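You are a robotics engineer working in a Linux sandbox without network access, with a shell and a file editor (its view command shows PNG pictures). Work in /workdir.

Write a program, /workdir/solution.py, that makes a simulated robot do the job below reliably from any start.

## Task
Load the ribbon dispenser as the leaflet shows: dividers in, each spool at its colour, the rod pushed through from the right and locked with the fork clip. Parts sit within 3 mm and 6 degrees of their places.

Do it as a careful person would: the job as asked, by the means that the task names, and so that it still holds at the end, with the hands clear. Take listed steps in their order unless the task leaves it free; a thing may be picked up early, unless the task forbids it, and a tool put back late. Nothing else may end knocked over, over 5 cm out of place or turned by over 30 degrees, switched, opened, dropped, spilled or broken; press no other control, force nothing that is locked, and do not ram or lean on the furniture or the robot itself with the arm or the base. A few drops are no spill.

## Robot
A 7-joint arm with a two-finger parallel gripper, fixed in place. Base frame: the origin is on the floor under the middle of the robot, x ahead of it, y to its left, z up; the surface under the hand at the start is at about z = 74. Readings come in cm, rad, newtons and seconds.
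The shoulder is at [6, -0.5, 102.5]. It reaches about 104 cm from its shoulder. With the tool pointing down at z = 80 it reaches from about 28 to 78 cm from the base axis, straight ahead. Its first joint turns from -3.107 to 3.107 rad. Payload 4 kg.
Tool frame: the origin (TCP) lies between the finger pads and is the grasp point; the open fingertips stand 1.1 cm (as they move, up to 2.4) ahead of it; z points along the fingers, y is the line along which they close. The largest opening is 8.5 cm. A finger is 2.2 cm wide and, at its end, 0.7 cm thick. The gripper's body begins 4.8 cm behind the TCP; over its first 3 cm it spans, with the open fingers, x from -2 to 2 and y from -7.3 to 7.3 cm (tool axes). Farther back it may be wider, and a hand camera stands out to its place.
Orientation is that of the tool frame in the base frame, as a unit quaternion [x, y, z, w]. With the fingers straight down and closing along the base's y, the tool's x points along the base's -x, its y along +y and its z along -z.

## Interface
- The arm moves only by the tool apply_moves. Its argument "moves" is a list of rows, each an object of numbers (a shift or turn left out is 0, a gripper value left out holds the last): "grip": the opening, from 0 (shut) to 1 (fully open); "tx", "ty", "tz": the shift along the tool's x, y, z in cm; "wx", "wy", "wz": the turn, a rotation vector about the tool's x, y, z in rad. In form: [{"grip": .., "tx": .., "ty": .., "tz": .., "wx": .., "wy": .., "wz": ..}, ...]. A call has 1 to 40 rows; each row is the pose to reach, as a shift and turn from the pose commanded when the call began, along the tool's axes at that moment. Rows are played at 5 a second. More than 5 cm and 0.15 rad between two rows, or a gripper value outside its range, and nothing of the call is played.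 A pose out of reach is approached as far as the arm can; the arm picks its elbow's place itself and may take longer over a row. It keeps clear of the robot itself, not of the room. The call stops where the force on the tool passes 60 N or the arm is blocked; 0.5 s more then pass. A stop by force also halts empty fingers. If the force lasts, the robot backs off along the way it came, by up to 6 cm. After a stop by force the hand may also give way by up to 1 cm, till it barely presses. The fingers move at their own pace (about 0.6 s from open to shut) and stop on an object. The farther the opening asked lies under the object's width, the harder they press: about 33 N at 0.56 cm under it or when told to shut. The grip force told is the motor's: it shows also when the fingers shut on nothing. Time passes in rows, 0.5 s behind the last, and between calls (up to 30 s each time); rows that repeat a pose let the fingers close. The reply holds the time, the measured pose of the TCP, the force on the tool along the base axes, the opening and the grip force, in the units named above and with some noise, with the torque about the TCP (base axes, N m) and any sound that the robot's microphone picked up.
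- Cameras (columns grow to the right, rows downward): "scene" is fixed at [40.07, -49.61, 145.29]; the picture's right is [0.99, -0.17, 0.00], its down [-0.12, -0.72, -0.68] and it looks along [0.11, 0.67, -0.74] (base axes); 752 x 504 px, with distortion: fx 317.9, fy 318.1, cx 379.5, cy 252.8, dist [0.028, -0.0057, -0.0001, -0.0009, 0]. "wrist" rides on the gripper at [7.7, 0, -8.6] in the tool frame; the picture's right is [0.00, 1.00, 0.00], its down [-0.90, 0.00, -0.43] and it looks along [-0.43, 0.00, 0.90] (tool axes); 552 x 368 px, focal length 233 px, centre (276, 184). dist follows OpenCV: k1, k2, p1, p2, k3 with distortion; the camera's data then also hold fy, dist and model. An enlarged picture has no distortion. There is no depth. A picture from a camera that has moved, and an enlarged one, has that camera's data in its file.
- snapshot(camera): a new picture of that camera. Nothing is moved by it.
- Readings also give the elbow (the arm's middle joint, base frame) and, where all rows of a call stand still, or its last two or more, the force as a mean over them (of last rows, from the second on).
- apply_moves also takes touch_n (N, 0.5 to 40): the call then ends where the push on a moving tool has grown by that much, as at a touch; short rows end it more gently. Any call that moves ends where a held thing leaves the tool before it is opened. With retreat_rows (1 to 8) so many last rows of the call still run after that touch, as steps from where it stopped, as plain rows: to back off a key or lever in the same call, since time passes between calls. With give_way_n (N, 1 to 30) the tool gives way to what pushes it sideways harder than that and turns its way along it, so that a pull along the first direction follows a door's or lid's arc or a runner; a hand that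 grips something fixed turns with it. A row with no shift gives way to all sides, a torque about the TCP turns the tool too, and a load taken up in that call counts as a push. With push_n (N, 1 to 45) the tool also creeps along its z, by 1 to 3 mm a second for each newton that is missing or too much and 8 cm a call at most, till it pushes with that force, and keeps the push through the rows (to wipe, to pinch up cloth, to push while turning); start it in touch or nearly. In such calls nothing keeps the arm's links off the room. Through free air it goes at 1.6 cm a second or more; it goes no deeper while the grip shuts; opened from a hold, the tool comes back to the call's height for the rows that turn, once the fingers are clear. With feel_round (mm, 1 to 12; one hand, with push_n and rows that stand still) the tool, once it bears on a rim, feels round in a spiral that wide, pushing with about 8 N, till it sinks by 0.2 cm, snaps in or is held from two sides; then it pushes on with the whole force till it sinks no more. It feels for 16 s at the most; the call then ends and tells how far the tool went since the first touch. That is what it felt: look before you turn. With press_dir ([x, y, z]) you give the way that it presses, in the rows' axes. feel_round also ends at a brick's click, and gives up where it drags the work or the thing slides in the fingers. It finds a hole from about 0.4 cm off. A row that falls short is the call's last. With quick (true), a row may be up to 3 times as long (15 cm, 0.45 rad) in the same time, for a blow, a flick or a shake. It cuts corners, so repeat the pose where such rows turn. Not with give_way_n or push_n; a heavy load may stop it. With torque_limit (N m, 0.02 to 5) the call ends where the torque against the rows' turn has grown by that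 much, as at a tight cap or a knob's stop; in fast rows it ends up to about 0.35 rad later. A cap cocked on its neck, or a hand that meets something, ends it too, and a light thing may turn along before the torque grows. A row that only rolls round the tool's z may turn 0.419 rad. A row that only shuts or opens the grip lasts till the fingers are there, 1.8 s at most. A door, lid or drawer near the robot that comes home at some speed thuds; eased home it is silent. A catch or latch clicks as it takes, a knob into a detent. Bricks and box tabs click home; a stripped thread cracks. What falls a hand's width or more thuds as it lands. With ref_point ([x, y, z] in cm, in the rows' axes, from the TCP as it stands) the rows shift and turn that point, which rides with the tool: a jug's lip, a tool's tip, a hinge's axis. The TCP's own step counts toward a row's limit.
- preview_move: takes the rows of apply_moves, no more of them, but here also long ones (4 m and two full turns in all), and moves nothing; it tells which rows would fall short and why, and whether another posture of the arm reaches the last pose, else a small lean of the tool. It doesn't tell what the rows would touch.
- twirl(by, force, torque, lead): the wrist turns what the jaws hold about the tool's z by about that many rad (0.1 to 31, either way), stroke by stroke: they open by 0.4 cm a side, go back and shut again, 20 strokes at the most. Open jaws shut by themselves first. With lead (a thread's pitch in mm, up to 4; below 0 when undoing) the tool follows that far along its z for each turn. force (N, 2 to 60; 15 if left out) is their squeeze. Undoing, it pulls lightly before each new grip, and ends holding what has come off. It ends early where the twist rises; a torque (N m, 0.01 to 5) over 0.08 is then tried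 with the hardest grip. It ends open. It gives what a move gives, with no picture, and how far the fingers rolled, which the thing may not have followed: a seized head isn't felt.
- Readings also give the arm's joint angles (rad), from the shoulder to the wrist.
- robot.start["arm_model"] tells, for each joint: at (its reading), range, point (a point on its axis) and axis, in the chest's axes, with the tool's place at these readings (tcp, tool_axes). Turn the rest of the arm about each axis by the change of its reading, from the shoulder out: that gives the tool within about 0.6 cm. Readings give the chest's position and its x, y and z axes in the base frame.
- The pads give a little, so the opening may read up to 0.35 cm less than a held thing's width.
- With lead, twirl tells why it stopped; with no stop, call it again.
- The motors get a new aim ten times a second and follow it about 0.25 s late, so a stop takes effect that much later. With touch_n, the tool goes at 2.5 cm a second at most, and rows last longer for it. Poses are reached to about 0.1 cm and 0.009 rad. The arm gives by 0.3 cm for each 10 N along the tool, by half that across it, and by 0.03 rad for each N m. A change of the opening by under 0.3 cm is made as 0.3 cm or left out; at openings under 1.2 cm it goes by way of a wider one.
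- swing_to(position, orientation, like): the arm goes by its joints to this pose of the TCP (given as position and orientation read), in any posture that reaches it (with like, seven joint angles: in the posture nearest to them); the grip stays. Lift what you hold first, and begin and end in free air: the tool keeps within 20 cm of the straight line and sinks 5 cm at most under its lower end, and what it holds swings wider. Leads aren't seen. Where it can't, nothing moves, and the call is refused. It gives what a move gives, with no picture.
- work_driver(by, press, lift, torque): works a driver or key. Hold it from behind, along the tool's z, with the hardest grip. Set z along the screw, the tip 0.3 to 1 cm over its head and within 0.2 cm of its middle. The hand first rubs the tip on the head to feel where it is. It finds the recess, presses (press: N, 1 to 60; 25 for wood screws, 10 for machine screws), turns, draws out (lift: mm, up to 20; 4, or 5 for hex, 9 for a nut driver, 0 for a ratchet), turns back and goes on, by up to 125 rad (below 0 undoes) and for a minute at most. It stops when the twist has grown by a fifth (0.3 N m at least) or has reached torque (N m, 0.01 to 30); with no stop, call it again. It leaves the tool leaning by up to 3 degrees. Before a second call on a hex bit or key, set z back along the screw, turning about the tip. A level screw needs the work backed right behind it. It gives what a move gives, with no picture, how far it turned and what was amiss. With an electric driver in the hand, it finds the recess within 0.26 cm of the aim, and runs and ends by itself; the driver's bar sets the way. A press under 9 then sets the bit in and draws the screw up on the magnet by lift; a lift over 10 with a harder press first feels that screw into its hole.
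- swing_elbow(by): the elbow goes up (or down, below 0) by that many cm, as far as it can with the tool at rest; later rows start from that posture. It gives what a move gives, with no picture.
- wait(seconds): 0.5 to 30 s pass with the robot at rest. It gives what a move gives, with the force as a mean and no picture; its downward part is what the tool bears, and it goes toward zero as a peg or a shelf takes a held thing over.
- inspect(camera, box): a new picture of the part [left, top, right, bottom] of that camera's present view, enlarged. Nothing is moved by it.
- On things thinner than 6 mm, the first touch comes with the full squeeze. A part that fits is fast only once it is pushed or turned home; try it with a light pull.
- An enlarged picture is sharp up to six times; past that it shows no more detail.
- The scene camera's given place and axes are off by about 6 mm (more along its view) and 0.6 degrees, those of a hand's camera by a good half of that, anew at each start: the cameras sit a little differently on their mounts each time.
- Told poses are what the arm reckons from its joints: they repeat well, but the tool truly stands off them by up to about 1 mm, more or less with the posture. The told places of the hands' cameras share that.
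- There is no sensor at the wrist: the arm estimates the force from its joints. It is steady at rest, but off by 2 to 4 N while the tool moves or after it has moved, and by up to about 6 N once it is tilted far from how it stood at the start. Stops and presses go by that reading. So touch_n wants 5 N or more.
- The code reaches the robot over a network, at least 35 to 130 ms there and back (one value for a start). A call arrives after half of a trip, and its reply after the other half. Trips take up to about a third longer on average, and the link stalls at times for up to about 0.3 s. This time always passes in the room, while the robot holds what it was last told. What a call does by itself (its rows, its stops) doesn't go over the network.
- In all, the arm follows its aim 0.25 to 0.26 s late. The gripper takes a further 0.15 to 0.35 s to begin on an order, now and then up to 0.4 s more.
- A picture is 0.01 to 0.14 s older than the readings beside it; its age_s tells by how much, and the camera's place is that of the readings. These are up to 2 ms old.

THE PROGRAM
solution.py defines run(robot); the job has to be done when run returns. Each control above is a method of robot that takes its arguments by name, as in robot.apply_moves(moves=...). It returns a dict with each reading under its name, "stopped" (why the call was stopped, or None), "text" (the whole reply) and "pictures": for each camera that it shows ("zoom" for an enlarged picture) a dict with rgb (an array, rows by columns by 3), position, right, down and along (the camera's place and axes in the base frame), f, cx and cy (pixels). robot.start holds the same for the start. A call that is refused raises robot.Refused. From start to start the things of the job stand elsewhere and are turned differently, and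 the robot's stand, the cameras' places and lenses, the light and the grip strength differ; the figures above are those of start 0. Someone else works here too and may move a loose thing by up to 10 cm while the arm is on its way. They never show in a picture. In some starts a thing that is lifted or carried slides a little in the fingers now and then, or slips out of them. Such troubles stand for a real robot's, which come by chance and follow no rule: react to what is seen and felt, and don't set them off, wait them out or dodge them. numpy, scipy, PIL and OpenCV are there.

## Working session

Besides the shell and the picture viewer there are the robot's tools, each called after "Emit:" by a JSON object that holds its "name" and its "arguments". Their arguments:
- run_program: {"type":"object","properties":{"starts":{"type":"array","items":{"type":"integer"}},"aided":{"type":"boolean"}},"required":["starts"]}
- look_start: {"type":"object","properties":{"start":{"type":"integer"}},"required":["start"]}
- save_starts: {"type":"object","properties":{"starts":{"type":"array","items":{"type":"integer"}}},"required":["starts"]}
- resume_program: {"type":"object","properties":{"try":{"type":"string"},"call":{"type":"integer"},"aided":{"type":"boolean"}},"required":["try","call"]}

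Start 0 reads:
time: 0.0
position: [41.69, 19.44, 105.66]
orientation: [0.0, 1.0, 0.0, 0.0]
force: [0.0, 0.0, 0.0]
moment: [0.0, 0.0, 0.0]
width: 8.51
gripper_force: 0.0
joint angles: [0.037, 0.297, -0.621, 1.534, 0.175, 1.368, 2.47]
elbow: [17.9, -0.22, 142.81]
chest position: [0.01, -0.01, 102.48]
chest axes: [[1.0, -0.0002, 0.0], [0.0002, 1.0, 0.0], [0.0, 0.0, 1.0]]
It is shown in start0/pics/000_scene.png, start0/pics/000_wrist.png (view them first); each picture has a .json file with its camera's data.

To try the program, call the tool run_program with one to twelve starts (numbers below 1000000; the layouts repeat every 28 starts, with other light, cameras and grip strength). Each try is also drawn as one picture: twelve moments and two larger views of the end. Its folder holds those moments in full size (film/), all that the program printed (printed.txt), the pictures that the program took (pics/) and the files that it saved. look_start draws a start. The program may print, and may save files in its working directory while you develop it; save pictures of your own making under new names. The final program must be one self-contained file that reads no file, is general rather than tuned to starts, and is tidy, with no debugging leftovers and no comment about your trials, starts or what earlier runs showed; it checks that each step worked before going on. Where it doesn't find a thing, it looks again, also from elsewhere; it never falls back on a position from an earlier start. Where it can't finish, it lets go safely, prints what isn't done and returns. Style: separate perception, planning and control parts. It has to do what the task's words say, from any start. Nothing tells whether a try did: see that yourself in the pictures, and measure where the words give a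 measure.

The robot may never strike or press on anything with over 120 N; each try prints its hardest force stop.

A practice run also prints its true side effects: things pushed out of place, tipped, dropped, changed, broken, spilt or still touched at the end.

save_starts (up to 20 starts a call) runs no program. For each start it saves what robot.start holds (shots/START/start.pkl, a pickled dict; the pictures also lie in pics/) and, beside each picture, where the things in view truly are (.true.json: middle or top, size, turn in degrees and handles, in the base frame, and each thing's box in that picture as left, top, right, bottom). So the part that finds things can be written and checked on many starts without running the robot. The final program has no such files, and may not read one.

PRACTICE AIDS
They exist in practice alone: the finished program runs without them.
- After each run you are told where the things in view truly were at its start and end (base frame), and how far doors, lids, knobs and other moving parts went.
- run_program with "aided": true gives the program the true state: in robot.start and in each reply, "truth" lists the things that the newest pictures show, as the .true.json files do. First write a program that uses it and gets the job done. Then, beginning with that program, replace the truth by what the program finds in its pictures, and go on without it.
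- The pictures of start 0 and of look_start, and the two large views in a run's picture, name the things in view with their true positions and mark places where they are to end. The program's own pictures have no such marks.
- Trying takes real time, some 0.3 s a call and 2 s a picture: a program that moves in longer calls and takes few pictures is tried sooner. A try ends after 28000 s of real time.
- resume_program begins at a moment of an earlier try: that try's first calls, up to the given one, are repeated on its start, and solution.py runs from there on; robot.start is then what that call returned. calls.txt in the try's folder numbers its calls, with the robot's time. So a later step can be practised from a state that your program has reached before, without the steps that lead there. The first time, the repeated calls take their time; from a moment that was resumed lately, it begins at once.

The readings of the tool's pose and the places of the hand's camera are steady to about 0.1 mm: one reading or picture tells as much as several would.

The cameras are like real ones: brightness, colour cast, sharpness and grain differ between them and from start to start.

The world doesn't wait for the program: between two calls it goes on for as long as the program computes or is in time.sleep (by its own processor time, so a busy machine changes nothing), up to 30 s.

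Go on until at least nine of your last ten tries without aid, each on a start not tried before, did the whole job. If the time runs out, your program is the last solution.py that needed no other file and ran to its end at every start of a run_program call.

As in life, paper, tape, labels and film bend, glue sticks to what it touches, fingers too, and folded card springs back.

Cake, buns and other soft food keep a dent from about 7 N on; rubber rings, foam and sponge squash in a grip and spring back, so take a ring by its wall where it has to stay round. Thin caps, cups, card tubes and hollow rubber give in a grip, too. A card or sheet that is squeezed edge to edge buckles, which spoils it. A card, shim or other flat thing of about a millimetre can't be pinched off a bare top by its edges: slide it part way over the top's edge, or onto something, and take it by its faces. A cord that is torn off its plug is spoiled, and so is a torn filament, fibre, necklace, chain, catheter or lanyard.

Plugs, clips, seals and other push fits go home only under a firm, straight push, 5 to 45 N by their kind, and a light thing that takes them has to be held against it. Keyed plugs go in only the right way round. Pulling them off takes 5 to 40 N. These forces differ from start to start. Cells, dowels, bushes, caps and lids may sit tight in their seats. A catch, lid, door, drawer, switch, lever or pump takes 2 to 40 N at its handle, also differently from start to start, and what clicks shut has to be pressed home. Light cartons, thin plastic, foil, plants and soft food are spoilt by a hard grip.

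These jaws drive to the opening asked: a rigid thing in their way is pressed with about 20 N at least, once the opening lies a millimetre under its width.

```bash
cd /workdir; ls -laR . | head -50; cat start0/pics/*.json
```

```text
.:
total 16
drwxr-xr-x  4 agent agent 4096 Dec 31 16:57 .
drwxr-xr-x 22 root  root  4096 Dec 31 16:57 ..
drwxr-xr-x  2 agent agent 4096 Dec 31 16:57 pics
drwxr-xr-x  3 agent agent 4096 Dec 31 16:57 start0

./pics:
total 8
drwxr-xr-x 2 agent agent 4096 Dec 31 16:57 .
drwxr-xr-x 4 agent agent 4096 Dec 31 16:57 ..

./start0:
total 12
drwxr-xr-x 3 agent agent 4096 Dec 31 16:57 .
drwxr-xr-x 4 agent agent 4096 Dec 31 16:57 ..
drwxr-xr-x 2 agent agent 4096 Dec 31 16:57 pics

./start0/pics:
total 828
drwxr-xr-x 2 agent agent   4096 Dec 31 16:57 .
drwxr-xr-x 3 agent agent   4096 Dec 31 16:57 ..
-rw-r--r-- 1 agent agent    275 Jan  1  1970 000_scene.json
-rw-r--r-- 1 agent agent 513281 Jan  1  1970 000_scene.png
-rw-r--r-- 1 agent agent    191 Jan  1  1970 000_wrist.json
-rw-r--r-- 1 agent agent 311619 Jan  1  1970 000_wrist.png
{"position": [40.07, -49.61, 145.29], "right": [0.9857, -0.1688, 0.0], "down": [-0.1241, -0.725, -0.6775], "along": [0.1144, 0.6678, -0.7355], "f": 317.9, "cx": 379.5, "cy": 252.8, "fy": 318.1, "dist": [0.028, -0.0057, -0.0001, -0.0009, 0], "model": "radial", "age_s": 0.113}{"position": [33.87, 19.37, 114.19], "right": [-0.0, 1.0, -0.0004], "down": [0.9023, 0.0002, 0.4311], "along": [0.4311, -0.0004, -0.9023], "f": 233.2, "cx": 276.0, "cy": 184.0, "age_s": 0.12}
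```

View /workdir/start0/pics/000_scene.png

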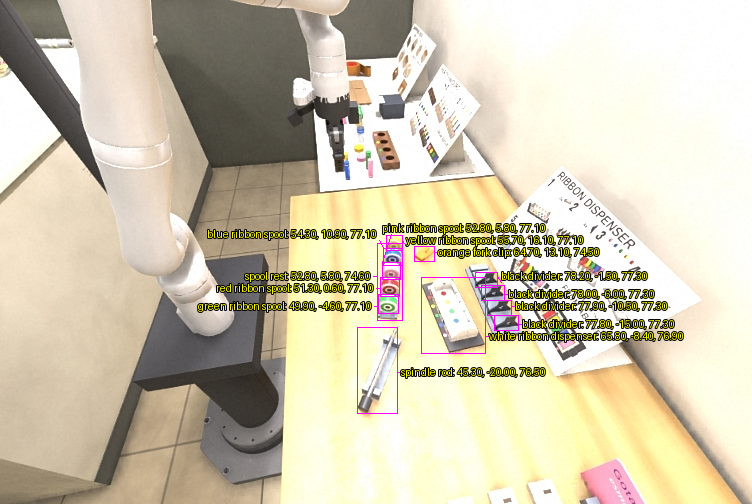

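View /workdir/start0/pics/000_wrist.png

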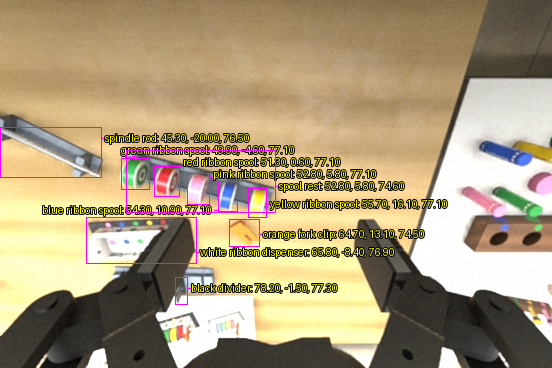

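Emit:
{"name": "save_starts", "arguments": {"starts": [0,1,2,3,4,5,6,7,8,9,10,11,12,13]}}

```text
shots/0: start.pkl, pics/000_scene.true.json, pics/000_wrist.true.json
shots/1: start.pkl, pics/000_scene.true.json, pics/000_wrist.true.json
shots/2: start.pkl, pics/000_scene.true.json, pics/000_wrist.true.json
shots/3: start.pkl, pics/000_scene.true.json, pics/000_wrist.true.json
shots/4: start.pkl, pics/000_scene.true.json, pics/000_wrist.true.json
shots/5: start.pkl, pics/000_scene.true.json, pics/000_wrist.true.json
shots/6: start.pkl, pics/000_scene.true.json, pics/000_wrist.true.json
shots/7: start.pkl, pics/000_scene.true.json, pics/000_wrist.true.json
shots/8: start.pkl, pics/000_scene.true.json, pics/000_wrist.true.json
shots/9: start.pkl, pics/000_scene.true.json, pics/000_wrist.true.json
shots/10: start.pkl, pics/000_scene.true.json, pics/000_wrist.true.json
shots/11: start.pkl, pics/000_scene.true.json, pics/000_wrist.true.json
shots/12: start.pkl, pics/000_scene.true.json, pics/000_wrist.true.json
shots/13: start.pkl, pics/000_scene.true.json, pics/000_wrist.true.json
```

```bash
cd /workdir; ls -R shots | head -30; cat shots/0/pics/*.true.json; nproc; free -g; python3 -c "import cv2,scipy,numpy;print(cv2.__version__,scipy.__version__,numpy.__version__)"; pip list 2>/dev/null
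```

```text
shots:
0
1
10
11
12
13
2
3
4
5
6
7
8
9

shots/0:
pics
start.pkl

shots/0/pics:
000_scene.json
000_scene.png
000_scene.true.json
000_wrist.json
000_wrist.png
000_wrist.true.json

shots/1:
pics
{"time_s": 0.0, "things": [{"name": "white ribbon dispenser", "centre": [65.8, -8.4, 76.9], "size": [20.5, 9.2, 5.9], "yaw": -86.0, "tilt": 0, "foot_top_z": [74.0, 79.9], "box": [421, 277, 485, 353]}, {"name": "red ribbon spool", "centre": [51.3, 0.6, 77.1], "size": [4.9, 4.9, 2.2], "yaw": 164.0, "tilt": 90, "foot_top_z": [74.6, 79.5], "box": [380, 277, 399, 296]}, {"name": "yellow ribbon spool", "centre": [55.7, 16.1, 77.1], "size": [4.9, 4.9, 2.2], "yaw": 164.0, "tilt": 90, "foot_top_z": [74.6, 79.5], "box": [386, 235, 402, 250]}, {"name": "green ribbon spool", "centre": [49.9, -4.6, 77.1], "size": [4.9, 4.9, 2.2], "yaw": 164.0, "tilt": 90, "foot_top_z": [74.6, 79.5], "box": [378, 294, 398, 313]}, {"name": "blue ribbon spool", "centre": [54.3, 10.9, 77.1], "size": [4.9, 4.9, 2.2], "yaw": 164.0, "tilt": 90, "foot_top_z": [74.6, 79.5], "box": [383, 248, 402, 265]}, {"name": "pink ribbon spool", "centre": [52.8, 5.8, 77.1], "size": [4.9, 4.9, 2.2], "yaw": 164.0, "tilt": 90, "foot_top_z": [74.6, 79.5], "box": [382, 262, 400, 279]}, {"name": "black divider", "centre": [78.2, -1.5, 77.3], "size": [0.4, 5.9, 5.4], "yaw": -92.0, "tilt": 0, "foot_top_z": [74.6, 80.0], "box": [475, 272, 497, 287]}, {"name": "black divider", "centre": [78.0, -6.0, 77.3], "size": [0.4, 5.9, 5.4], "yaw": -92.0, "tilt": 0, "foot_top_z": [74.6, 80.0], "box": [481, 285, 504, 300]}, {"name": "black divider", "centre": [77.9, -10.5, 77.3], "size": [0.4, 5.9, 5.4], "yaw": -92.0, "tilt": 0, "foot_top_z": [74.6, 80.0], "box": [487, 300, 511, 315]}, {"name": "black divider", "centre": [77.8, -15.0, 77.3],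 "size": [0.4, 5.9, 5.4], "yaw": -92.0, "tilt": 0, "foot_top_z": [74.6, 80.0], "box": [494, 315, 518, 330]}, {"name": "orange fork clip", "centre": [64.7, 13.1, 74.5], "size": [1.2, 3.0, 6.4], "yaw": -145.0, "tilt": 85, "foot_top_z": [73.6, 75.3], "box": [414, 246, 434, 261]}, {"name": "spindle rod", "centre": [45.3, -20.0, 76.5], "size": [2.4, 2.4, 20.2], "yaw": -32.0, "tilt": 90, "foot_top_z": [75.1, 77.8], "box": [357, 327, 397, 413]}, {"name": "spool rest", "centre": [52.8, 5.8, 74.6], "size": [27.0, 5.2, 1.2], "yaw": -106.0, "tilt": 0, "foot_top_z": [74.0, 75.2], "box": [377, 243, 402, 320]}]}{"time_s": 0.0, "things": [{"name": "white ribbon dispenser", "centre": [65.8, -8.4, 76.9], "size": [20.5, 9.2, 5.9], "yaw": -86.0, "tilt": 0, "foot_top_z": [74.0, 79.9], "box": [86, 217, 196, 263]}, {"name": "red ribbon spool", "centre": [51.3, 0.6, 77.1], "size": [4.9, 4.9, 2.2], "yaw": 164.0, "tilt": 90, "foot_top_z": [74.6, 79.5], "box": [154, 166, 179, 196]}, {"name": "yellow ribbon spool", "centre": [55.7, 16.1, 77.1], "size": [4.9, 4.9, 2.2], "yaw": 164.0, "tilt": 90, "foot_top_z": [74.6, 79.5], "box": [248, 188, 266, 217]}, {"name": "green ribbon spool", "centre": [49.9, -4.6, 77.1], "size": [4.9, 4.9, 2.2], "yaw": 164.0, "tilt": 90, "foot_top_z": [74.6, 79.5], "box": [121, 158, 149, 189]}, {"name": "blue ribbon spool", "centre": [54.3, 10.9, 77.1], "size": [4.9, 4.9, 2.2], "yaw": 164.0, "tilt": 90, "foot_top_z": [74.6, 79.5], "box": [218, 181, 237, 211]}, {"name": "pink ribbon spool", "centre": [52.8, 5.8, 77.1], "size": [4.9, 4.9, 2.2], "yaw": 164.0, "tilt": 90, "foot_top_z": [74.6, 79.5], "box": [187, 173, 209, 204]}, {"name": "black divider", "centre": [78.2, -1.5, 77.3], "size": [0.4, 5.9, 5.4], "yaw": -92.0, "tilt": 0, "foot_top_z": [74.6, 80.0], "box": [175, 277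, 187, 304]}, {"name": "black divider", "centre": [78.0, -6.0, 77.3], "size": [0.4, 5.9, 5.4], "yaw": -92.0, "tilt": 0, "foot_top_z": [74.6, 80.0]}, {"name": "black divider", "centre": [77.9, -10.5, 77.3], "size": [0.4, 5.9, 5.4], "yaw": -92.0, "tilt": 0, "foot_top_z": [74.6, 80.0]}, {"name": "black divider", "centre": [77.8, -15.0, 77.3], "size": [0.4, 5.9, 5.4], "yaw": -92.0, "tilt": 0, "foot_top_z": [74.6, 80.0]}, {"name": "orange fork clip", "centre": [64.7, 13.1, 74.5], "size": [1.2, 3.0, 6.4], "yaw": -145.0, "tilt": 85, "foot_top_z": [73.6, 75.3], "box": [229, 219, 259, 246]}, {"name": "spindle rod", "centre": [45.3, -20.0, 76.5], "size": [2.4, 2.4, 20.2], "yaw": -32.0, "tilt": 90, "foot_top_z": [75.1, 77.8], "box": [0, 127, 101, 177]}, {"name": "spool rest", "centre": [52.8, 5.8, 74.6], "size": [27.0, 5.2, 1.2], "yaw": -106.0, "tilt": 0, "foot_top_z": [74.0, 75.2], "box": [126, 150, 275, 212]}]}2
               total        used        free      shared  buff/cache   available
Mem:               3           0           3           0           0           3
Swap:              0           0           0
4.12.0 1.16.1 2.3.5
```

Emit:
{"name": "save_starts", "arguments": {"starts": [14,15,16,17,18,19,20,21,22,23,24,25,26,27]}}

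```text
shots/14: start.pkl, pics/000_scene.true.json, pics/000_wrist.true.json
shots/15: start.pkl, pics/000_scene.true.json, pics/000_wrist.true.json
shots/16: start.pkl, pics/000_scene.true.json, pics/000_wrist.true.json
shots/17: start.pkl, pics/000_scene.true.json, pics/000_wrist.true.json
shots/18: start.pkl, pics/000_scene.true.json, pics/000_wrist.true.json
shots/19: start.pkl, pics/000_scene.true.json, pics/000_wrist.true.json
shots/20: start.pkl, pics/000_scene.true.json, pics/000_wrist.true.json
shots/21: start.pkl, pics/000_scene.true.json, pics/000_wrist.true.json
shots/22: start.pkl, pics/000_scene.true.json, pics/000_wrist.true.json
shots/23: start.pkl, pics/000_scene.true.json, pics/000_wrist.true.json
shots/24: start.pkl, pics/000_scene.true.json, pics/000_wrist.true.json
shots/25: start.pkl, pics/000_scene.true.json, pics/000_wrist.true.json
shots/26: start.pkl, pics/000_scene.true.json, pics/000_wrist.true.json
shots/27: start.pkl, pics/000_scene.true.json, pics/000_wrist.true.json
```

```bash
cd /workdir; python3 -c "
import pickle
d=pickle.load(open('shots/0/start.pkl','rb'))
for k,v in d.items():
    if k=='pictures':
        for c,p in v.items(): print(c,{a:(b if a!='rgb' else b.shape) for a,b in p.items()})
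    else: print(k,v)
"
```

```text
stopped None
text time: 0.0
position: [41.69, 19.44, 105.66]
orientation: [0.0, 1.0, 0.0, 0.0]
force: [0.0, 0.0, 0.0]
moment: [0.0, 0.0, 0.0]
width: 8.51
gripper_force: 0.0
joint angles: [0.037, 0.297, -0.621, 1.534, 0.175, 1.368, 2.47]
elbow: [17.9, -0.22, 142.81]
chest position: [0.01, -0.01, 102.48]
chest axes: [[1.0, -0.0002, 0.0], [0.0002, 1.0, 0.0], [0.0, 0.0, 1.0]]
time 0.0
position [41.69, 19.44, 105.66]
orientation [0.0, 1.0, 0.0, 0.0]
force [0.0, 0.0, 0.0]
moment [0.0, 0.0, 0.0]
width 8.51
gripper_force 0.0
joint angles [0.037, 0.297, -0.621, 1.534, 0.175, 1.368, 2.47]
elbow [17.9, -0.22, 142.81]
chest position [0.01, -0.01, 102.48]
chest axes [[1.0, -0.0002, 0.0], [0.0002, 1.0, 0.0], [0.0, 0.0, 1.0]]
scene {'position': array([ 40.07, -49.61, 145.29]), 'right': array([ 0.9857, -0.1688,  0.    ]), 'down': array([-0.1241, -0.725 , -0.6775]), 'along': array([ 0.1144,  0.6678, -0.7355]), 'f': 317.9, 'cx': 379.5, 'cy': 252.8, 'fy': 318.1, 'dist': array([ 0.028 , -0.0057, -0.0001, -0.0009,  0.    ]), 'model': 'radial', 'age_s': 0.113, 'rgb': (504, 752, 3)}
wrist {'position': array([ 33.87,  19.37, 114.19]), 'right': array([-0.e+00,  1.e+00, -4.e-04]), 'down': array([9.023e-01, 2.000e-04, 4.311e-01]), 'along': array([ 4.311e-01, -4.000e-04, -9.023e-01]), 'f': 233.2, 'cx': 276.0, 'cy': 184.0, 'age_s': 0.12, 'rgb': (368, 552, 3)}
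arm_model {'at': [0.03578, 0.29618, -0.62046, 1.53327, 0.17453, 1.36799, 2.47051], 'range': [[-3.05433, 3.05433], [-2.19911, 2.19911], [-3.05433, 3.05433], [0.03491, 2.53073], [-3.05433, 3.05433], [-2.04204, 2.04204], [-3.05433, 3.05433]], 'point': [[6.0, 0.0, -12.84], [6.02, -0.54, 0.0], [12.18, -0.95, 20.12], [17.94, -0.23, 40.35], [33.56, 12.97, 36.26], [41.67, 19.43, 34.13], [41.67, 19.44, 17.38]], 'axis': [[0.0, 0.0, 1.0], [-0.0359, 0.9994, 0.0], [-0.2916, -0.0105, -0.9565], [-0.5849, 0.7931, 0.1697], [-0.7672, -0.6089, 0.2015], [-0.6217, 0.7832, -0.0004], [-0.0003, 0.0003, 1.0]], 'slides': [False, False, False, False, False, False, False], 'tcp': [41.67, 19.44, 3.18], 'tool_axes': [[-1.0, 0.0002, -0.0003], [0.0002, 1.0, -0.0003], [0.0003, -0.0003, -1.0]]}
```

```bash
cd /workdir; python3 -c "
import json,pickle
for s in range(28):
    d=pickle.load(open(f'shots/{s}/start.pkl','rb'))
    t=json.load(open(f'shots/{s}/pics/000_scene.true.json'))['things']
    print(s,d['position'],d['orientation'],d['chest position'],d['pictures']['scene']['position'],d['pictures']['scene']['along'],d['pictures']['scene']['f'])
    for x in t: print('    ',x['name'],x['centre'],x['size'],x['yaw'],x['tilt'],x['foot_top_z'])
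" > all.txt; head -120 all.txt; grep -E "^[0-9]" all.txt
```

```text
0 [41.69, 19.44, 105.66] [0.0, 1.0, 0.0, 0.0] [0.01, -0.01, 102.48] [ 40.07 -49.61 145.29] [ 0.1144  0.6678 -0.7355] 317.9
     white ribbon dispenser [65.8, -8.4, 76.9] [20.5, 9.2, 5.9] -86.0 0 [74.0, 79.9]
     red ribbon spool [51.3, 0.6, 77.1] [4.9, 4.9, 2.2] 164.0 90 [74.6, 79.5]
     yellow ribbon spool [55.7, 16.1, 77.1] [4.9, 4.9, 2.2] 164.0 90 [74.6, 79.5]
     green ribbon spool [49.9, -4.6, 77.1] [4.9, 4.9, 2.2] 164.0 90 [74.6, 79.5]
     blue ribbon spool [54.3, 10.9, 77.1] [4.9, 4.9, 2.2] 164.0 90 [74.6, 79.5]
     pink ribbon spool [52.8, 5.8, 77.1] [4.9, 4.9, 2.2] 164.0 90 [74.6, 79.5]
     black divider [78.2, -1.5, 77.3] [0.4, 5.9, 5.4] -92.0 0 [74.6, 80.0]
     black divider [78.0, -6.0, 77.3] [0.4, 5.9, 5.4] -92.0 0 [74.6, 80.0]
     black divider [77.9, -10.5, 77.3] [0.4, 5.9, 5.4] -92.0 0 [74.6, 80.0]
     black divider [77.8, -15.0, 77.3] [0.4, 5.9, 5.4] -92.0 0 [74.6, 80.0]
     orange fork clip [64.7, 13.1, 74.5] [1.2, 3.0, 6.4] -145.0 85 [73.6, 75.3]
     spindle rod [45.3, -20.0, 76.5] [2.4, 2.4, 20.2] -32.0 90 [75.1, 77.8]
     spool rest [52.8, 5.8, 74.6] [27.0, 5.2, 1.2] -106.0 0 [74.0, 75.2]
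1 [38.39, 17.04, 99.96] [0.0, 1.0, 0.0, 0.0] [-0.01, -0.01, 102.5] [  5.45 -49.89 129.36] [ 0.7714  0.1991 -0.6044] 305.7
     white ribbon dispenser [61.6, -5.9, 76.9] [20.5, 9.2, 5.9] -94.0 0 [74.0, 79.9]
     red ribbon spool [46.4, 1.4, 77.1] [4.9, 4.9, 2.2] -169.0 90 [74.6, 79.5]
     yellow ribbon spool [43.2, 17.3, 77.1] [4.9, 4.9, 2.2] -169.0 90 [74.6, 79.5]
     green ribbon spool [47.4, -3.9, 77.1] [4.9, 4.9, 2.2] -169.0 90 [74.6, 79.5]
     blue ribbon spool [44.3, 12.0, 77.1] [4.9, 4.9, 2.2] -169.0 90 [74.6, 79.5]
     pink ribbon spool [45.3, 6.7, 77.1] [4.9, 4.9, 2.2] -169.0 90 [74.6, 79.5]
     black divider [73.6, 2.5, 77.3] [0.4, 5.9, 5.4] -90.0 0 [74.6, 80.0]
     black divider [73.6, -2.0, 77.3] [0.4, 5.9, 5.4] -90.0 0 [74.6, 80.0]
     black divider [73.6, -6.5, 77.3] [0.4, 5.9, 5.4] -90.0 0 [74.6, 80.0]
     black divider [73.6, -11.0, 77.3] [0.4, 5.9, 5.4] -90.0 0 [74.6, 80.0]
     orange fork clip [67.7, 13.4, 74.5] [1.2, 3.0, 6.4] 175.0 85 [73.6, 75.3]
     spindle rod [44.5, -21.1, 76.5] [2.4, 2.4, 20.2] -10.0 90 [75.1, 77.8]
     spool rest [45.3, 6.7, 74.6] [27.0, 5.2, 1.2] -79.0 0 [74.0, 75.2]
2 [35.76, -26.01, 107.99] [0.001, 1.0, 0.0, 0.0] [0.01, 0.01, 102.49] [ 39.89 -49.68 145.12] [-0.1635  0.4559 -0.8749] 292.0
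     white ribbon dispenser [66.2, -7.5, 76.9] [20.5, 9.2, 5.9] -80.0 0 [74.0, 79.9]
     red ribbon spool [53.2, 0.4, 77.1] [4.9, 4.9, 2.2] -168.0 90 [74.6, 79.5]
     yellow ribbon spool [49.8, 16.2, 77.1] [4.9, 4.9, 2.2] -168.0 90 [74.6, 79.5]
     green ribbon spool [54.3, -4.9, 77.1] [4.9, 4.9, 2.2] -168.0 90 [74.6, 79.5]
     blue ribbon spool [51.0, 10.9, 77.1] [4.9, 4.9, 2.2] -168.0 90 [74.6, 79.5]
     pink ribbon spool [52.1, 5.6, 77.1] [4.9, 4.9, 2.2] -168.0 90 [74.6, 79.5]
     black divider [78.1, 2.1, 77.3] [0.4, 5.9, 5.4] -91.0 0 [74.6, 80.0]
     black divider [78.0, -2.4, 77.3] [0.4, 5.9, 5.4] -91.0 0 [74.6, 80.0]
     black divider [77.9, -6.9, 77.3] [0.4, 5.9, 5.4] -91.0 0 [74.6, 80.0]
     black divider [77.8, -11.4, 77.3] [0.4, 5.9, 5.4] -91.0 0 [74.6, 80.0]
     orange fork clip [69.7, 13.4, 74.5] [1.2, 3.0, 6.4] 0.0 85 [73.6, 75.3]
     spindle rod [61.4, -32.5, 76.5] [2.4, 2.4, 20.2] -37.0 90 [75.1, 77.8]
     rod rest [62.1, -31.6, 75.4] [15.0, 4.0, 2.8] -127.0 0 [74.0, 76.8]
3 [45.99, -0.83, 101.87] [0.0, 1.0, 0.0, 0.001] [0.01, 0.01, 102.47] [  5.33 -64.68 145.34] [ 0.5515  0.541  -0.635 ] 358.3
     white ribbon dispenser [59.9, -4.8, 76.9] [20.5, 9.2, 5.9] -86.0 0 [74.0, 79.9]
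     red ribbon spool [42.1, -4.4, 77.1] [4.9, 4.9, 2.2] 157.0 90 [74.6, 79.5]
     yellow ribbon spool [48.4, 10.6, 77.1] [4.9, 4.9, 2.2] 157.0 90 [74.6, 79.5]
     green ribbon spool [40.1, -9.4, 77.1] [4.9, 4.9, 2.2] 157.0 90 [74.6, 79.5]
     blue ribbon spool [46.3, 5.6, 77.1] [4.9, 4.9, 2.2] 157.0 90 [74.6, 79.5]
     pink ribbon spool [44.2, 0.6, 77.1] [4.9, 4.9, 2.2] 157.0 90 [74.6, 79.5]
     black divider [73.5, 0.7, 77.3] [0.4, 5.9, 5.4] -90.0 0 [74.6, 80.0]
     black divider [73.5, -3.8, 77.3] [0.4, 5.9, 5.4] -90.0 0 [74.6, 80.0]
     black divider [73.5, -8.3, 77.3] [0.4, 5.9, 5.4] -90.0 0 [74.6, 80.0]
     black divider [73.6, -12.8, 77.3] [0.4, 5.9, 5.4] -90.0 0 [74.6, 80.0]
     orange fork clip [67.4, 17.8, 74.5] [1.2, 3.0, 6.4] 167.0 85 [73.6, 75.3]
     spindle rod [61.0, -32.5, 76.5] [2.4, 2.4, 20.2] -15.0 90 [75.1, 77.8]
     spool rest [44.2, 0.6, 74.6] [27.0, 5.2, 1.2] -113.0 0 [74.0, 75.2]
     divider rest [73.5, -3.8, 74.9] [22.4, 7.2, 1.8] -90.0 0 [74.0, 75.8]
     rod rest [61.3, -31.4, 75.4] [15.0, 4.0, 2.8] -105.0 0 [74.0, 76.8]
4 [36.73, -27.69, 106.81] [0.0, 1.0, 0.0, 0.0] [-0.01, 0.01, 102.46] [ 40.34  64.65 129.4 ] [ 0.5818 -0.6081 -0.5401] 294.1
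     white ribbon dispenser [59.8, -17.5, 76.9] [20.5, 9.2, 5.9] -93.0 0 [74.0, 79.9]
     red ribbon spool [50.2, -4.2, 77.1] [4.9, 4.9, 2.2] -177.0 90 [74.6, 79.5]
     yellow ribbon spool [49.3, 11.9, 77.1] [4.9, 4.9, 2.2] -177.0 90 [74.6, 79.5]
     green ribbon spool [50.5, -9.6, 77.1] [4.9, 4.9, 2.2] -177.0 90 [74.6, 79.5]
     blue ribbon spool [49.6, 6.5, 77.1] [4.9, 4.9, 2.2] -177.0 90 [74.6, 79.5]
     pink ribbon spool [49.9, 1.2, 77.1] [4.9, 4.9, 2.2] -177.0 90 [74.6, 79.5]
     black divider [73.6, -7.5, 77.3] [0.4, 5.9, 5.4] -90.0 0 [74.6, 80.0]
     black divider [73.6, -12.0, 77.3] [0.4, 5.9, 5.4] -90.0 0 [74.6, 80.0]
     black divider [73.6, -16.5, 77.3] [0.4, 5.9, 5.4] -90.0 0 [74.6, 80.0]
     black divider [73.6, -21.0, 77.3] [0.4, 5.9, 5.4] -90.0 0 [74.6, 80.0]
     orange fork clip [65.5, -0.8, 74.5] [1.2, 3.0, 6.4] 115.0 85 [73.6, 75.3]
     spindle rod [48.0, -29.5, 76.5] [2.4, 2.4, 20.2] -11.0 90 [75.1, 77.8]
     rod rest [48.2, -28.4, 75.4] [15.0, 4.0, 2.8] -101.0 0 [74.0, 76.8]
5 [44.06, 13.15, 106.97] [0.0, 1.0, 0.0, 0.0] [-0.01, -0.02, 102.48] [  5.35  49.61 129.45] [ 0.5977 -0.6722 -0.4368] 371.7
     white ribbon dispenser [61.6, -8.4, 76.9] [20.5, 9.2, 5.9] -90.0 0 [74.0, 79.9]
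     red ribbon spool [49.4, 4.8, 77.1] [4.9, 4.9, 2.2] -164.0 90 [74.6, 79.5]
     yellow ribbon spool [44.9, 20.3, 77.1] [4.9, 4.9, 2.2] -164.0 90 [74.6, 79.5]
     green ribbon spool [50.9, -0.4, 77.1] [4.9, 4.9, 2.2] -164.0 90 [74.6, 79.5]
     blue ribbon spool [46.4, 15.1, 77.1] [4.9, 4.9, 2.2] -164.0 90 [74.6, 79.5]
     pink ribbon spool [47.9, 9.9, 77.1] [4.9, 4.9, 2.2] -164.0 90 [74.6, 79.5]
     black divider [72.9, 6.7, 77.3] [0.4, 5.9, 5.4] -88.0 0 [74.6, 80.0]
     black divider [73.0, 2.2, 77.3] [0.4, 5.9, 5.4] -88.0 0 [74.6, 80.0]
     black divider [73.1, -2.3, 77.3] [0.4, 5.9, 5.4] -88.0 0 [74.6, 80.0]
     black divider [73.3, -6.8, 77.3] [0.4, 5.9, 5.4] -88.0 0 [74.6, 80.0]
     orange fork clip [68.6, 13.9, 74.8] [1.2, 3.0, 6.4] -36.0 85 [73.6, 76.0]
     spindle rod [46.9, -17.0, 76.5] [2.4, 2.4, 20.2] 38.0 90 [75.1, 77.8]
     spool rest [47.9, 9.9, 74.6] [27.0, 5.2, 1.2] -74.0 0 [74.0, 75.2]
     rod rest [46.3, -16.1, 75.4] [15.0, 4.0, 2.8] -52.0 0 [74.0, 76.8]
     divider rest [73.0, 2.2, 74.9] [22.4, 7.2, 1.8] -88.0 0 [74.0, 75.8]
6 [48.7, 24.1, 105.38] [0.0, 1.0, 0.0, 0.0] [-0.01, -0.0, 102.48] [ 22.15  49.6  129.32] [ 0.2718 -0.6837 -0.6772] 297.6
     white ribbon dispenser [62.6, 1.5, 76.9] [20.5, 9.2, 5.9] -95.0 0 [74.0, 79.9]
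     red ribbon spool [47.7, 8.5, 77.1] [4.9, 4.9, 2.2] -172.0 90 [74.6, 79.5]
     yellow ribbon spool [45.3, 24.6, 77.1] [4.9, 4.9, 2.2] -172.0 90 [74.6, 79.5]
     green ribbon spool [48.4, 3.2, 77.1] [4.9, 4.9, 2.2] -172.0 90 [74.6, 79.5]
     blue ribbon spool [46.1, 19.2, 77.1] [4.9, 4.9, 2.2] -172.0 90 [74.6, 79.5]
     pink ribbon spool [46.9, 13.9, 77.1] [4.9, 4.9, 2.2] -172.0 90 [74.6, 79.5]
     black divider [73.6, 12.5, 77.3] [0.4, 5.9, 5.4] -90.0 0 [74.6, 80.0]
     black divider [73.6, 8.0, 77.3] [0.4, 5.9, 5.4] -90.0 0 [74.6, 80.0]
     black divider [73.6, 3.5, 77.3] [0.4, 5.9, 5.4] -90.0 0 [74.6, 80.0]
     black divider [73.6, -1.0, 77.3] [0.4, 5.9, 5.4] -90.0 0 [74.6, 80.0]
     orange fork clip [56.7, 19.2, 74.5] [1.2, 3.0, 6.4] -87.0 85 [73.6, 75.3]
     spindle rod [50.2, -20.2, 76.5] [2.4, 2.4, 20.2] 22.0 90 [75.1, 77.8]
     spool rest [46.9, 13.9, 74.6] [27.0, 5.2, 1.2] -82.0 0 [74.0, 75.2]
     divider rest [73.6, 8.0, 74.9] [22.4, 7.2, 1.8] -90.0 0 [74.0, 75.8]
7 [36.95, -28.19, 107.34] [0.0, 1.0, 0.0, 0.0] [0.0, 0.0, 102.47] [ 22.22  49.55 129.42] [ 0.3887 -0.7735 -0.5006] 282.6
     white ribbon dispenser [66.8, -1.9, 76.9] [20.5, 9.2, 5.9] -97.0 0 [74.0, 79.9]
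     red ribbon spool [52.0, 4.5, 77.1] [4.9, 4.9, 2.2] 179.0 90 [74.6, 79.5]
     yellow ribbon spool [52.4, 20.7, 77.1] [4.9, 4.9, 2.2] 179.0 90 [74.6, 79.5]
     green ribbon spool [51.9, -0.9, 77.1] [4.9, 4.9, 2.2] 179.0 90 [74.6, 79.5]
     blue ribbon spool [52.2, 15.3, 77.1] [4.9, 4.9, 2.2] 179.0 90 [74.6, 79.5]
     pink ribbon spool [52.1, 9.9, 77.1] [4.9, 4.9, 2.2] 179.0 90 [74.6, 79.5]
     black divider [78.6, 7.5, 77.3] [0.4, 5.9, 5.4] -90.0 0 [74.6, 80.0]
     black divider [78.6, 3.0, 77.3] [0.4, 5.9, 5.4] -90.0 0 [74.6, 80.0]
     black divider [78.6, -1.5, 77.3] [0.4, 5.9, 5.4] -90.0 0 [74.6, 80.0]
     black divider [78.6, -6.0, 77.3] [0.4, 5.9, 5.4] -90.0 0 [74.6, 80.0]
     orange fork clip [65.3, 15.3, 74.5] [1.2, 3.0, 6.4] -24.0 85 [73.6, 75.3]
     spindle rod [49.1, -15.5, 76.5] [2.4, 2.4, 20.2] 7.0 90 [75.1, 77.8]
     rod rest [49.1, -14.4, 75.4] [15.0, 4.0, 2.8] -83.0 0 [74.0, 76.8]
     white shelf bar [54.8, -48.8, 74.8] [17.2, 4.3, 1.6] -90.0 0 [74.0, 75.6]
8 [44.54, 11.47, 104.44] [0.001, 1.0, -0.001, 0.0] [-0.0, -0.01, 102.48] [ 22.44  49.69 129.47] [ 0.7465 -0.5219 -0.4127] 322.9
     white ribbon dispenser [66.5, 2.3, 76.9] [20.5, 9.2, 5.9] -97.0 0 [74.0, 79.9]
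0 [41.69, 19.44, 105.66] [0.0, 1.0, 0.0, 0.0] [0.01, -0.01, 102.48] [ 40.07 -49.61 145.29] [ 0.1144  0.6678 -0.7355] 317.9
1 [38.39, 17.04, 99.96] [0.0, 1.0, 0.0, 0.0] [-0.01, -0.01, 102.5] [  5.45 -49.89 129.36] [ 0.7714  0.1991 -0.6044] 305.7
2 [35.76, -26.01, 107.99] [0.001, 1.0, 0.0, 0.0] [0.01, 0.01, 102.49] [ 39.89 -49.68 145.12] [-0.1635  0.4559 -0.8749] 292.0
3 [45.99, -0.83, 101.87] [0.0, 1.0, 0.0, 0.001] [0.01, 0.01, 102.47] [  5.33 -64.68 145.34] [ 0.5515  0.541  -0.635 ] 358.3
4 [36.73, -27.69, 106.81] [0.0, 1.0, 0.0, 0.0] [-0.01, 0.01, 102.46] [ 40.34  64.65 129.4 ] [ 0.5818 -0.6081 -0.5401] 294.1
5 [44.06, 13.15, 106.97] [0.0, 1.0, 0.0, 0.0] [-0.01, -0.02, 102.48] [  5.35  49.61 129.45] [ 0.5977 -0.6722 -0.4368] 371.7
6 [48.7, 24.1, 105.38] [0.0, 1.0, 0.0, 0.0] [-0.01, -0.0, 102.48] [ 22.15  49.6  129.32] [ 0.2718 -0.6837 -0.6772] 297.6
7 [36.95, -28.19, 107.34] [0.0, 1.0, 0.0, 0.0] [0.0, 0.0, 102.47] [ 22.22  49.55 129.42] [ 0.3887 -0.7735 -0.5006] 282.6
8 [44.54, 11.47, 104.44] [0.001, 1.0, -0.001, 0.0] [-0.0, -0.01, 102.48] [ 22.44  49.69 129.47] [ 0.7465 -0.5219 -0.4127] 322.9
9 [42.54, 17.46, 103.04] [0.001, 1.0, 0.0, 0.0] [0.01, -0.01, 102.48] [ 22.29 -49.68 145.32] [ 0.4939  0.5577 -0.6671] 285.7
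10 [32.42, -34.87, 107.5] [0.001, 1.0, 0.0, 0.0] [-0.0, 0.0, 102.5] [  5.29  49.56 129.46] [ 0.4955 -0.7483 -0.441 ] 380.1
11 [45.66, -10.91, 103.62] [0.0, 1.0, 0.0, 0.0] [0.0, -0.0, 102.49] [ 39.92 -49.79 145.17] [-0.1337  0.3671 -0.9205] 328.9
12 [30.0, -34.86, 105.41] [0.0, 1.0, 0.0, 0.0] [0.01, 0.01, 102.5] [ 40.2  -49.88 145.18] [ 0.3291  0.2196 -0.9184] 339.5
13 [50.47, 2.64, 98.35] [0.0, 1.0, 0.0, 0.0] [-0.01, -0.0, 102.47] [  5.52  49.72 129.47] [ 0.8126 -0.4376 -0.3849] 348.7
14 [43.8, 14.02, 104.39] [0.0, 1.0, -0.001, 0.0] [-0.0, 0.0, 102.49] [ 22.03 -64.59 145.29] [ 0.0537  0.7031 -0.709 ] 306.1
15 [46.01, 0.54, 107.54] [0.001, 1.0, 0.0, 0.001] [-0.01, -0.01, 102.49] [ 40.15  49.62 145.29] [ 0.2502 -0.6352 -0.7307] 294.3
16 [42.8, 32.9, 105.78] [0.0, 1.0, 0.0, 0.001] [-0.02, -0.02, 102.49] [ 40.16 -49.68 145.26] [ 0.272   0.561  -0.7819] 285.6
17 [44.87, -2.44, 104.5] [0.001, 1.0, 0.002, 0.0] [0.01, 0.01, 102.48] [ 40.28  49.7  129.3 ] [ 0.4817 -0.5198 -0.7055] 303.3
18 [25.04, 35.97, 100.21] [0.001, 1.0, 0.0, 0.0] [-0.0, -0.01, 102.47] [ 40.12  64.62 145.28] [ 0.2077 -0.6428 -0.7374] 383.8
19 [44.1, -13.01, 105.7] [0.0, 1.0, 0.0, 0.0] [-0.02, 0.01, 102.49] [ 22.29  49.63 129.36] [ 0.4866 -0.6312 -0.604 ] 286.4
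20 [44.16, -21.62, 108.15] [0.001, 1.0, 0.0, -0.001] [-0.0, 0.0, 102.47] [  5.24 -64.54 145.43] [ 0.4076  0.7763 -0.4809] 285.7
21 [50.13, -20.93, 100.41] [0.0, 1.0, 0.0, 0.0] [-0.0, 0.01, 102.49] [  5.29  49.61 145.39] [ 0.4921 -0.6719 -0.5535] 380.9
22 [41.7, -34.88, 98.47] [0.0, 1.0, 0.0, 0.0] [0.01, -0.02, 102.5] [ 40.01  64.45 129.52] [ 0.0161 -0.9398 -0.3414] 344.4
23 [40.59, 13.56, 107.71] [0.0, 1.0, 0.0, 0.001] [0.02, -0.01, 102.48] [ 40.28  49.7  129.3 ] [ 0.4849 -0.5164 -0.7058] 334.0
24 [41.53, -19.71, 107.89] [0.0, 1.0, 0.0, 0.0] [0.0, -0.0, 102.49] [  5.29 -49.68 129.32] [ 0.4867  0.5454 -0.6824] 312.3
25 [47.5, 6.32, 102.8] [0.0, 1.0, 0.0, 0.0] [-0.01, 0.01, 102.5] [  5.27 -49.58 145.41] [ 0.4669  0.7161 -0.5189] 314.2
26 [44.58, 11.23, 106.1] [0.0, 1.0, 0.0, 0.0] [0.01, -0.0, 102.48] [ 22.36  49.86 145.28] [ 0.6222 -0.2385 -0.7456] 385.3
27 [50.92, 9.05, 100.8] [0.0, 1.0, 0.001, 0.001] [0.0, 0.01, 102.47] [  5.11 -49.55 145.35] [ 0.1896  0.7659 -0.6143] 336.6
```

```bash
cd /workdir; python3 -c "
import cv2,numpy as np
for k in range(4):
    ims=[cv2.imread(f'shots/{s}/pics/000_scene.png') for s in range(k*6,k*6+6)]
    ims=[cv2.resize(i,(752,504)) for i in ims]
    cv2.imwrite(f'pics/m{k}.png',np.vstack([np.hstack(ims[i*2:i*2+2]) for i in range(3)]))
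"
```

```text
(no output)
```

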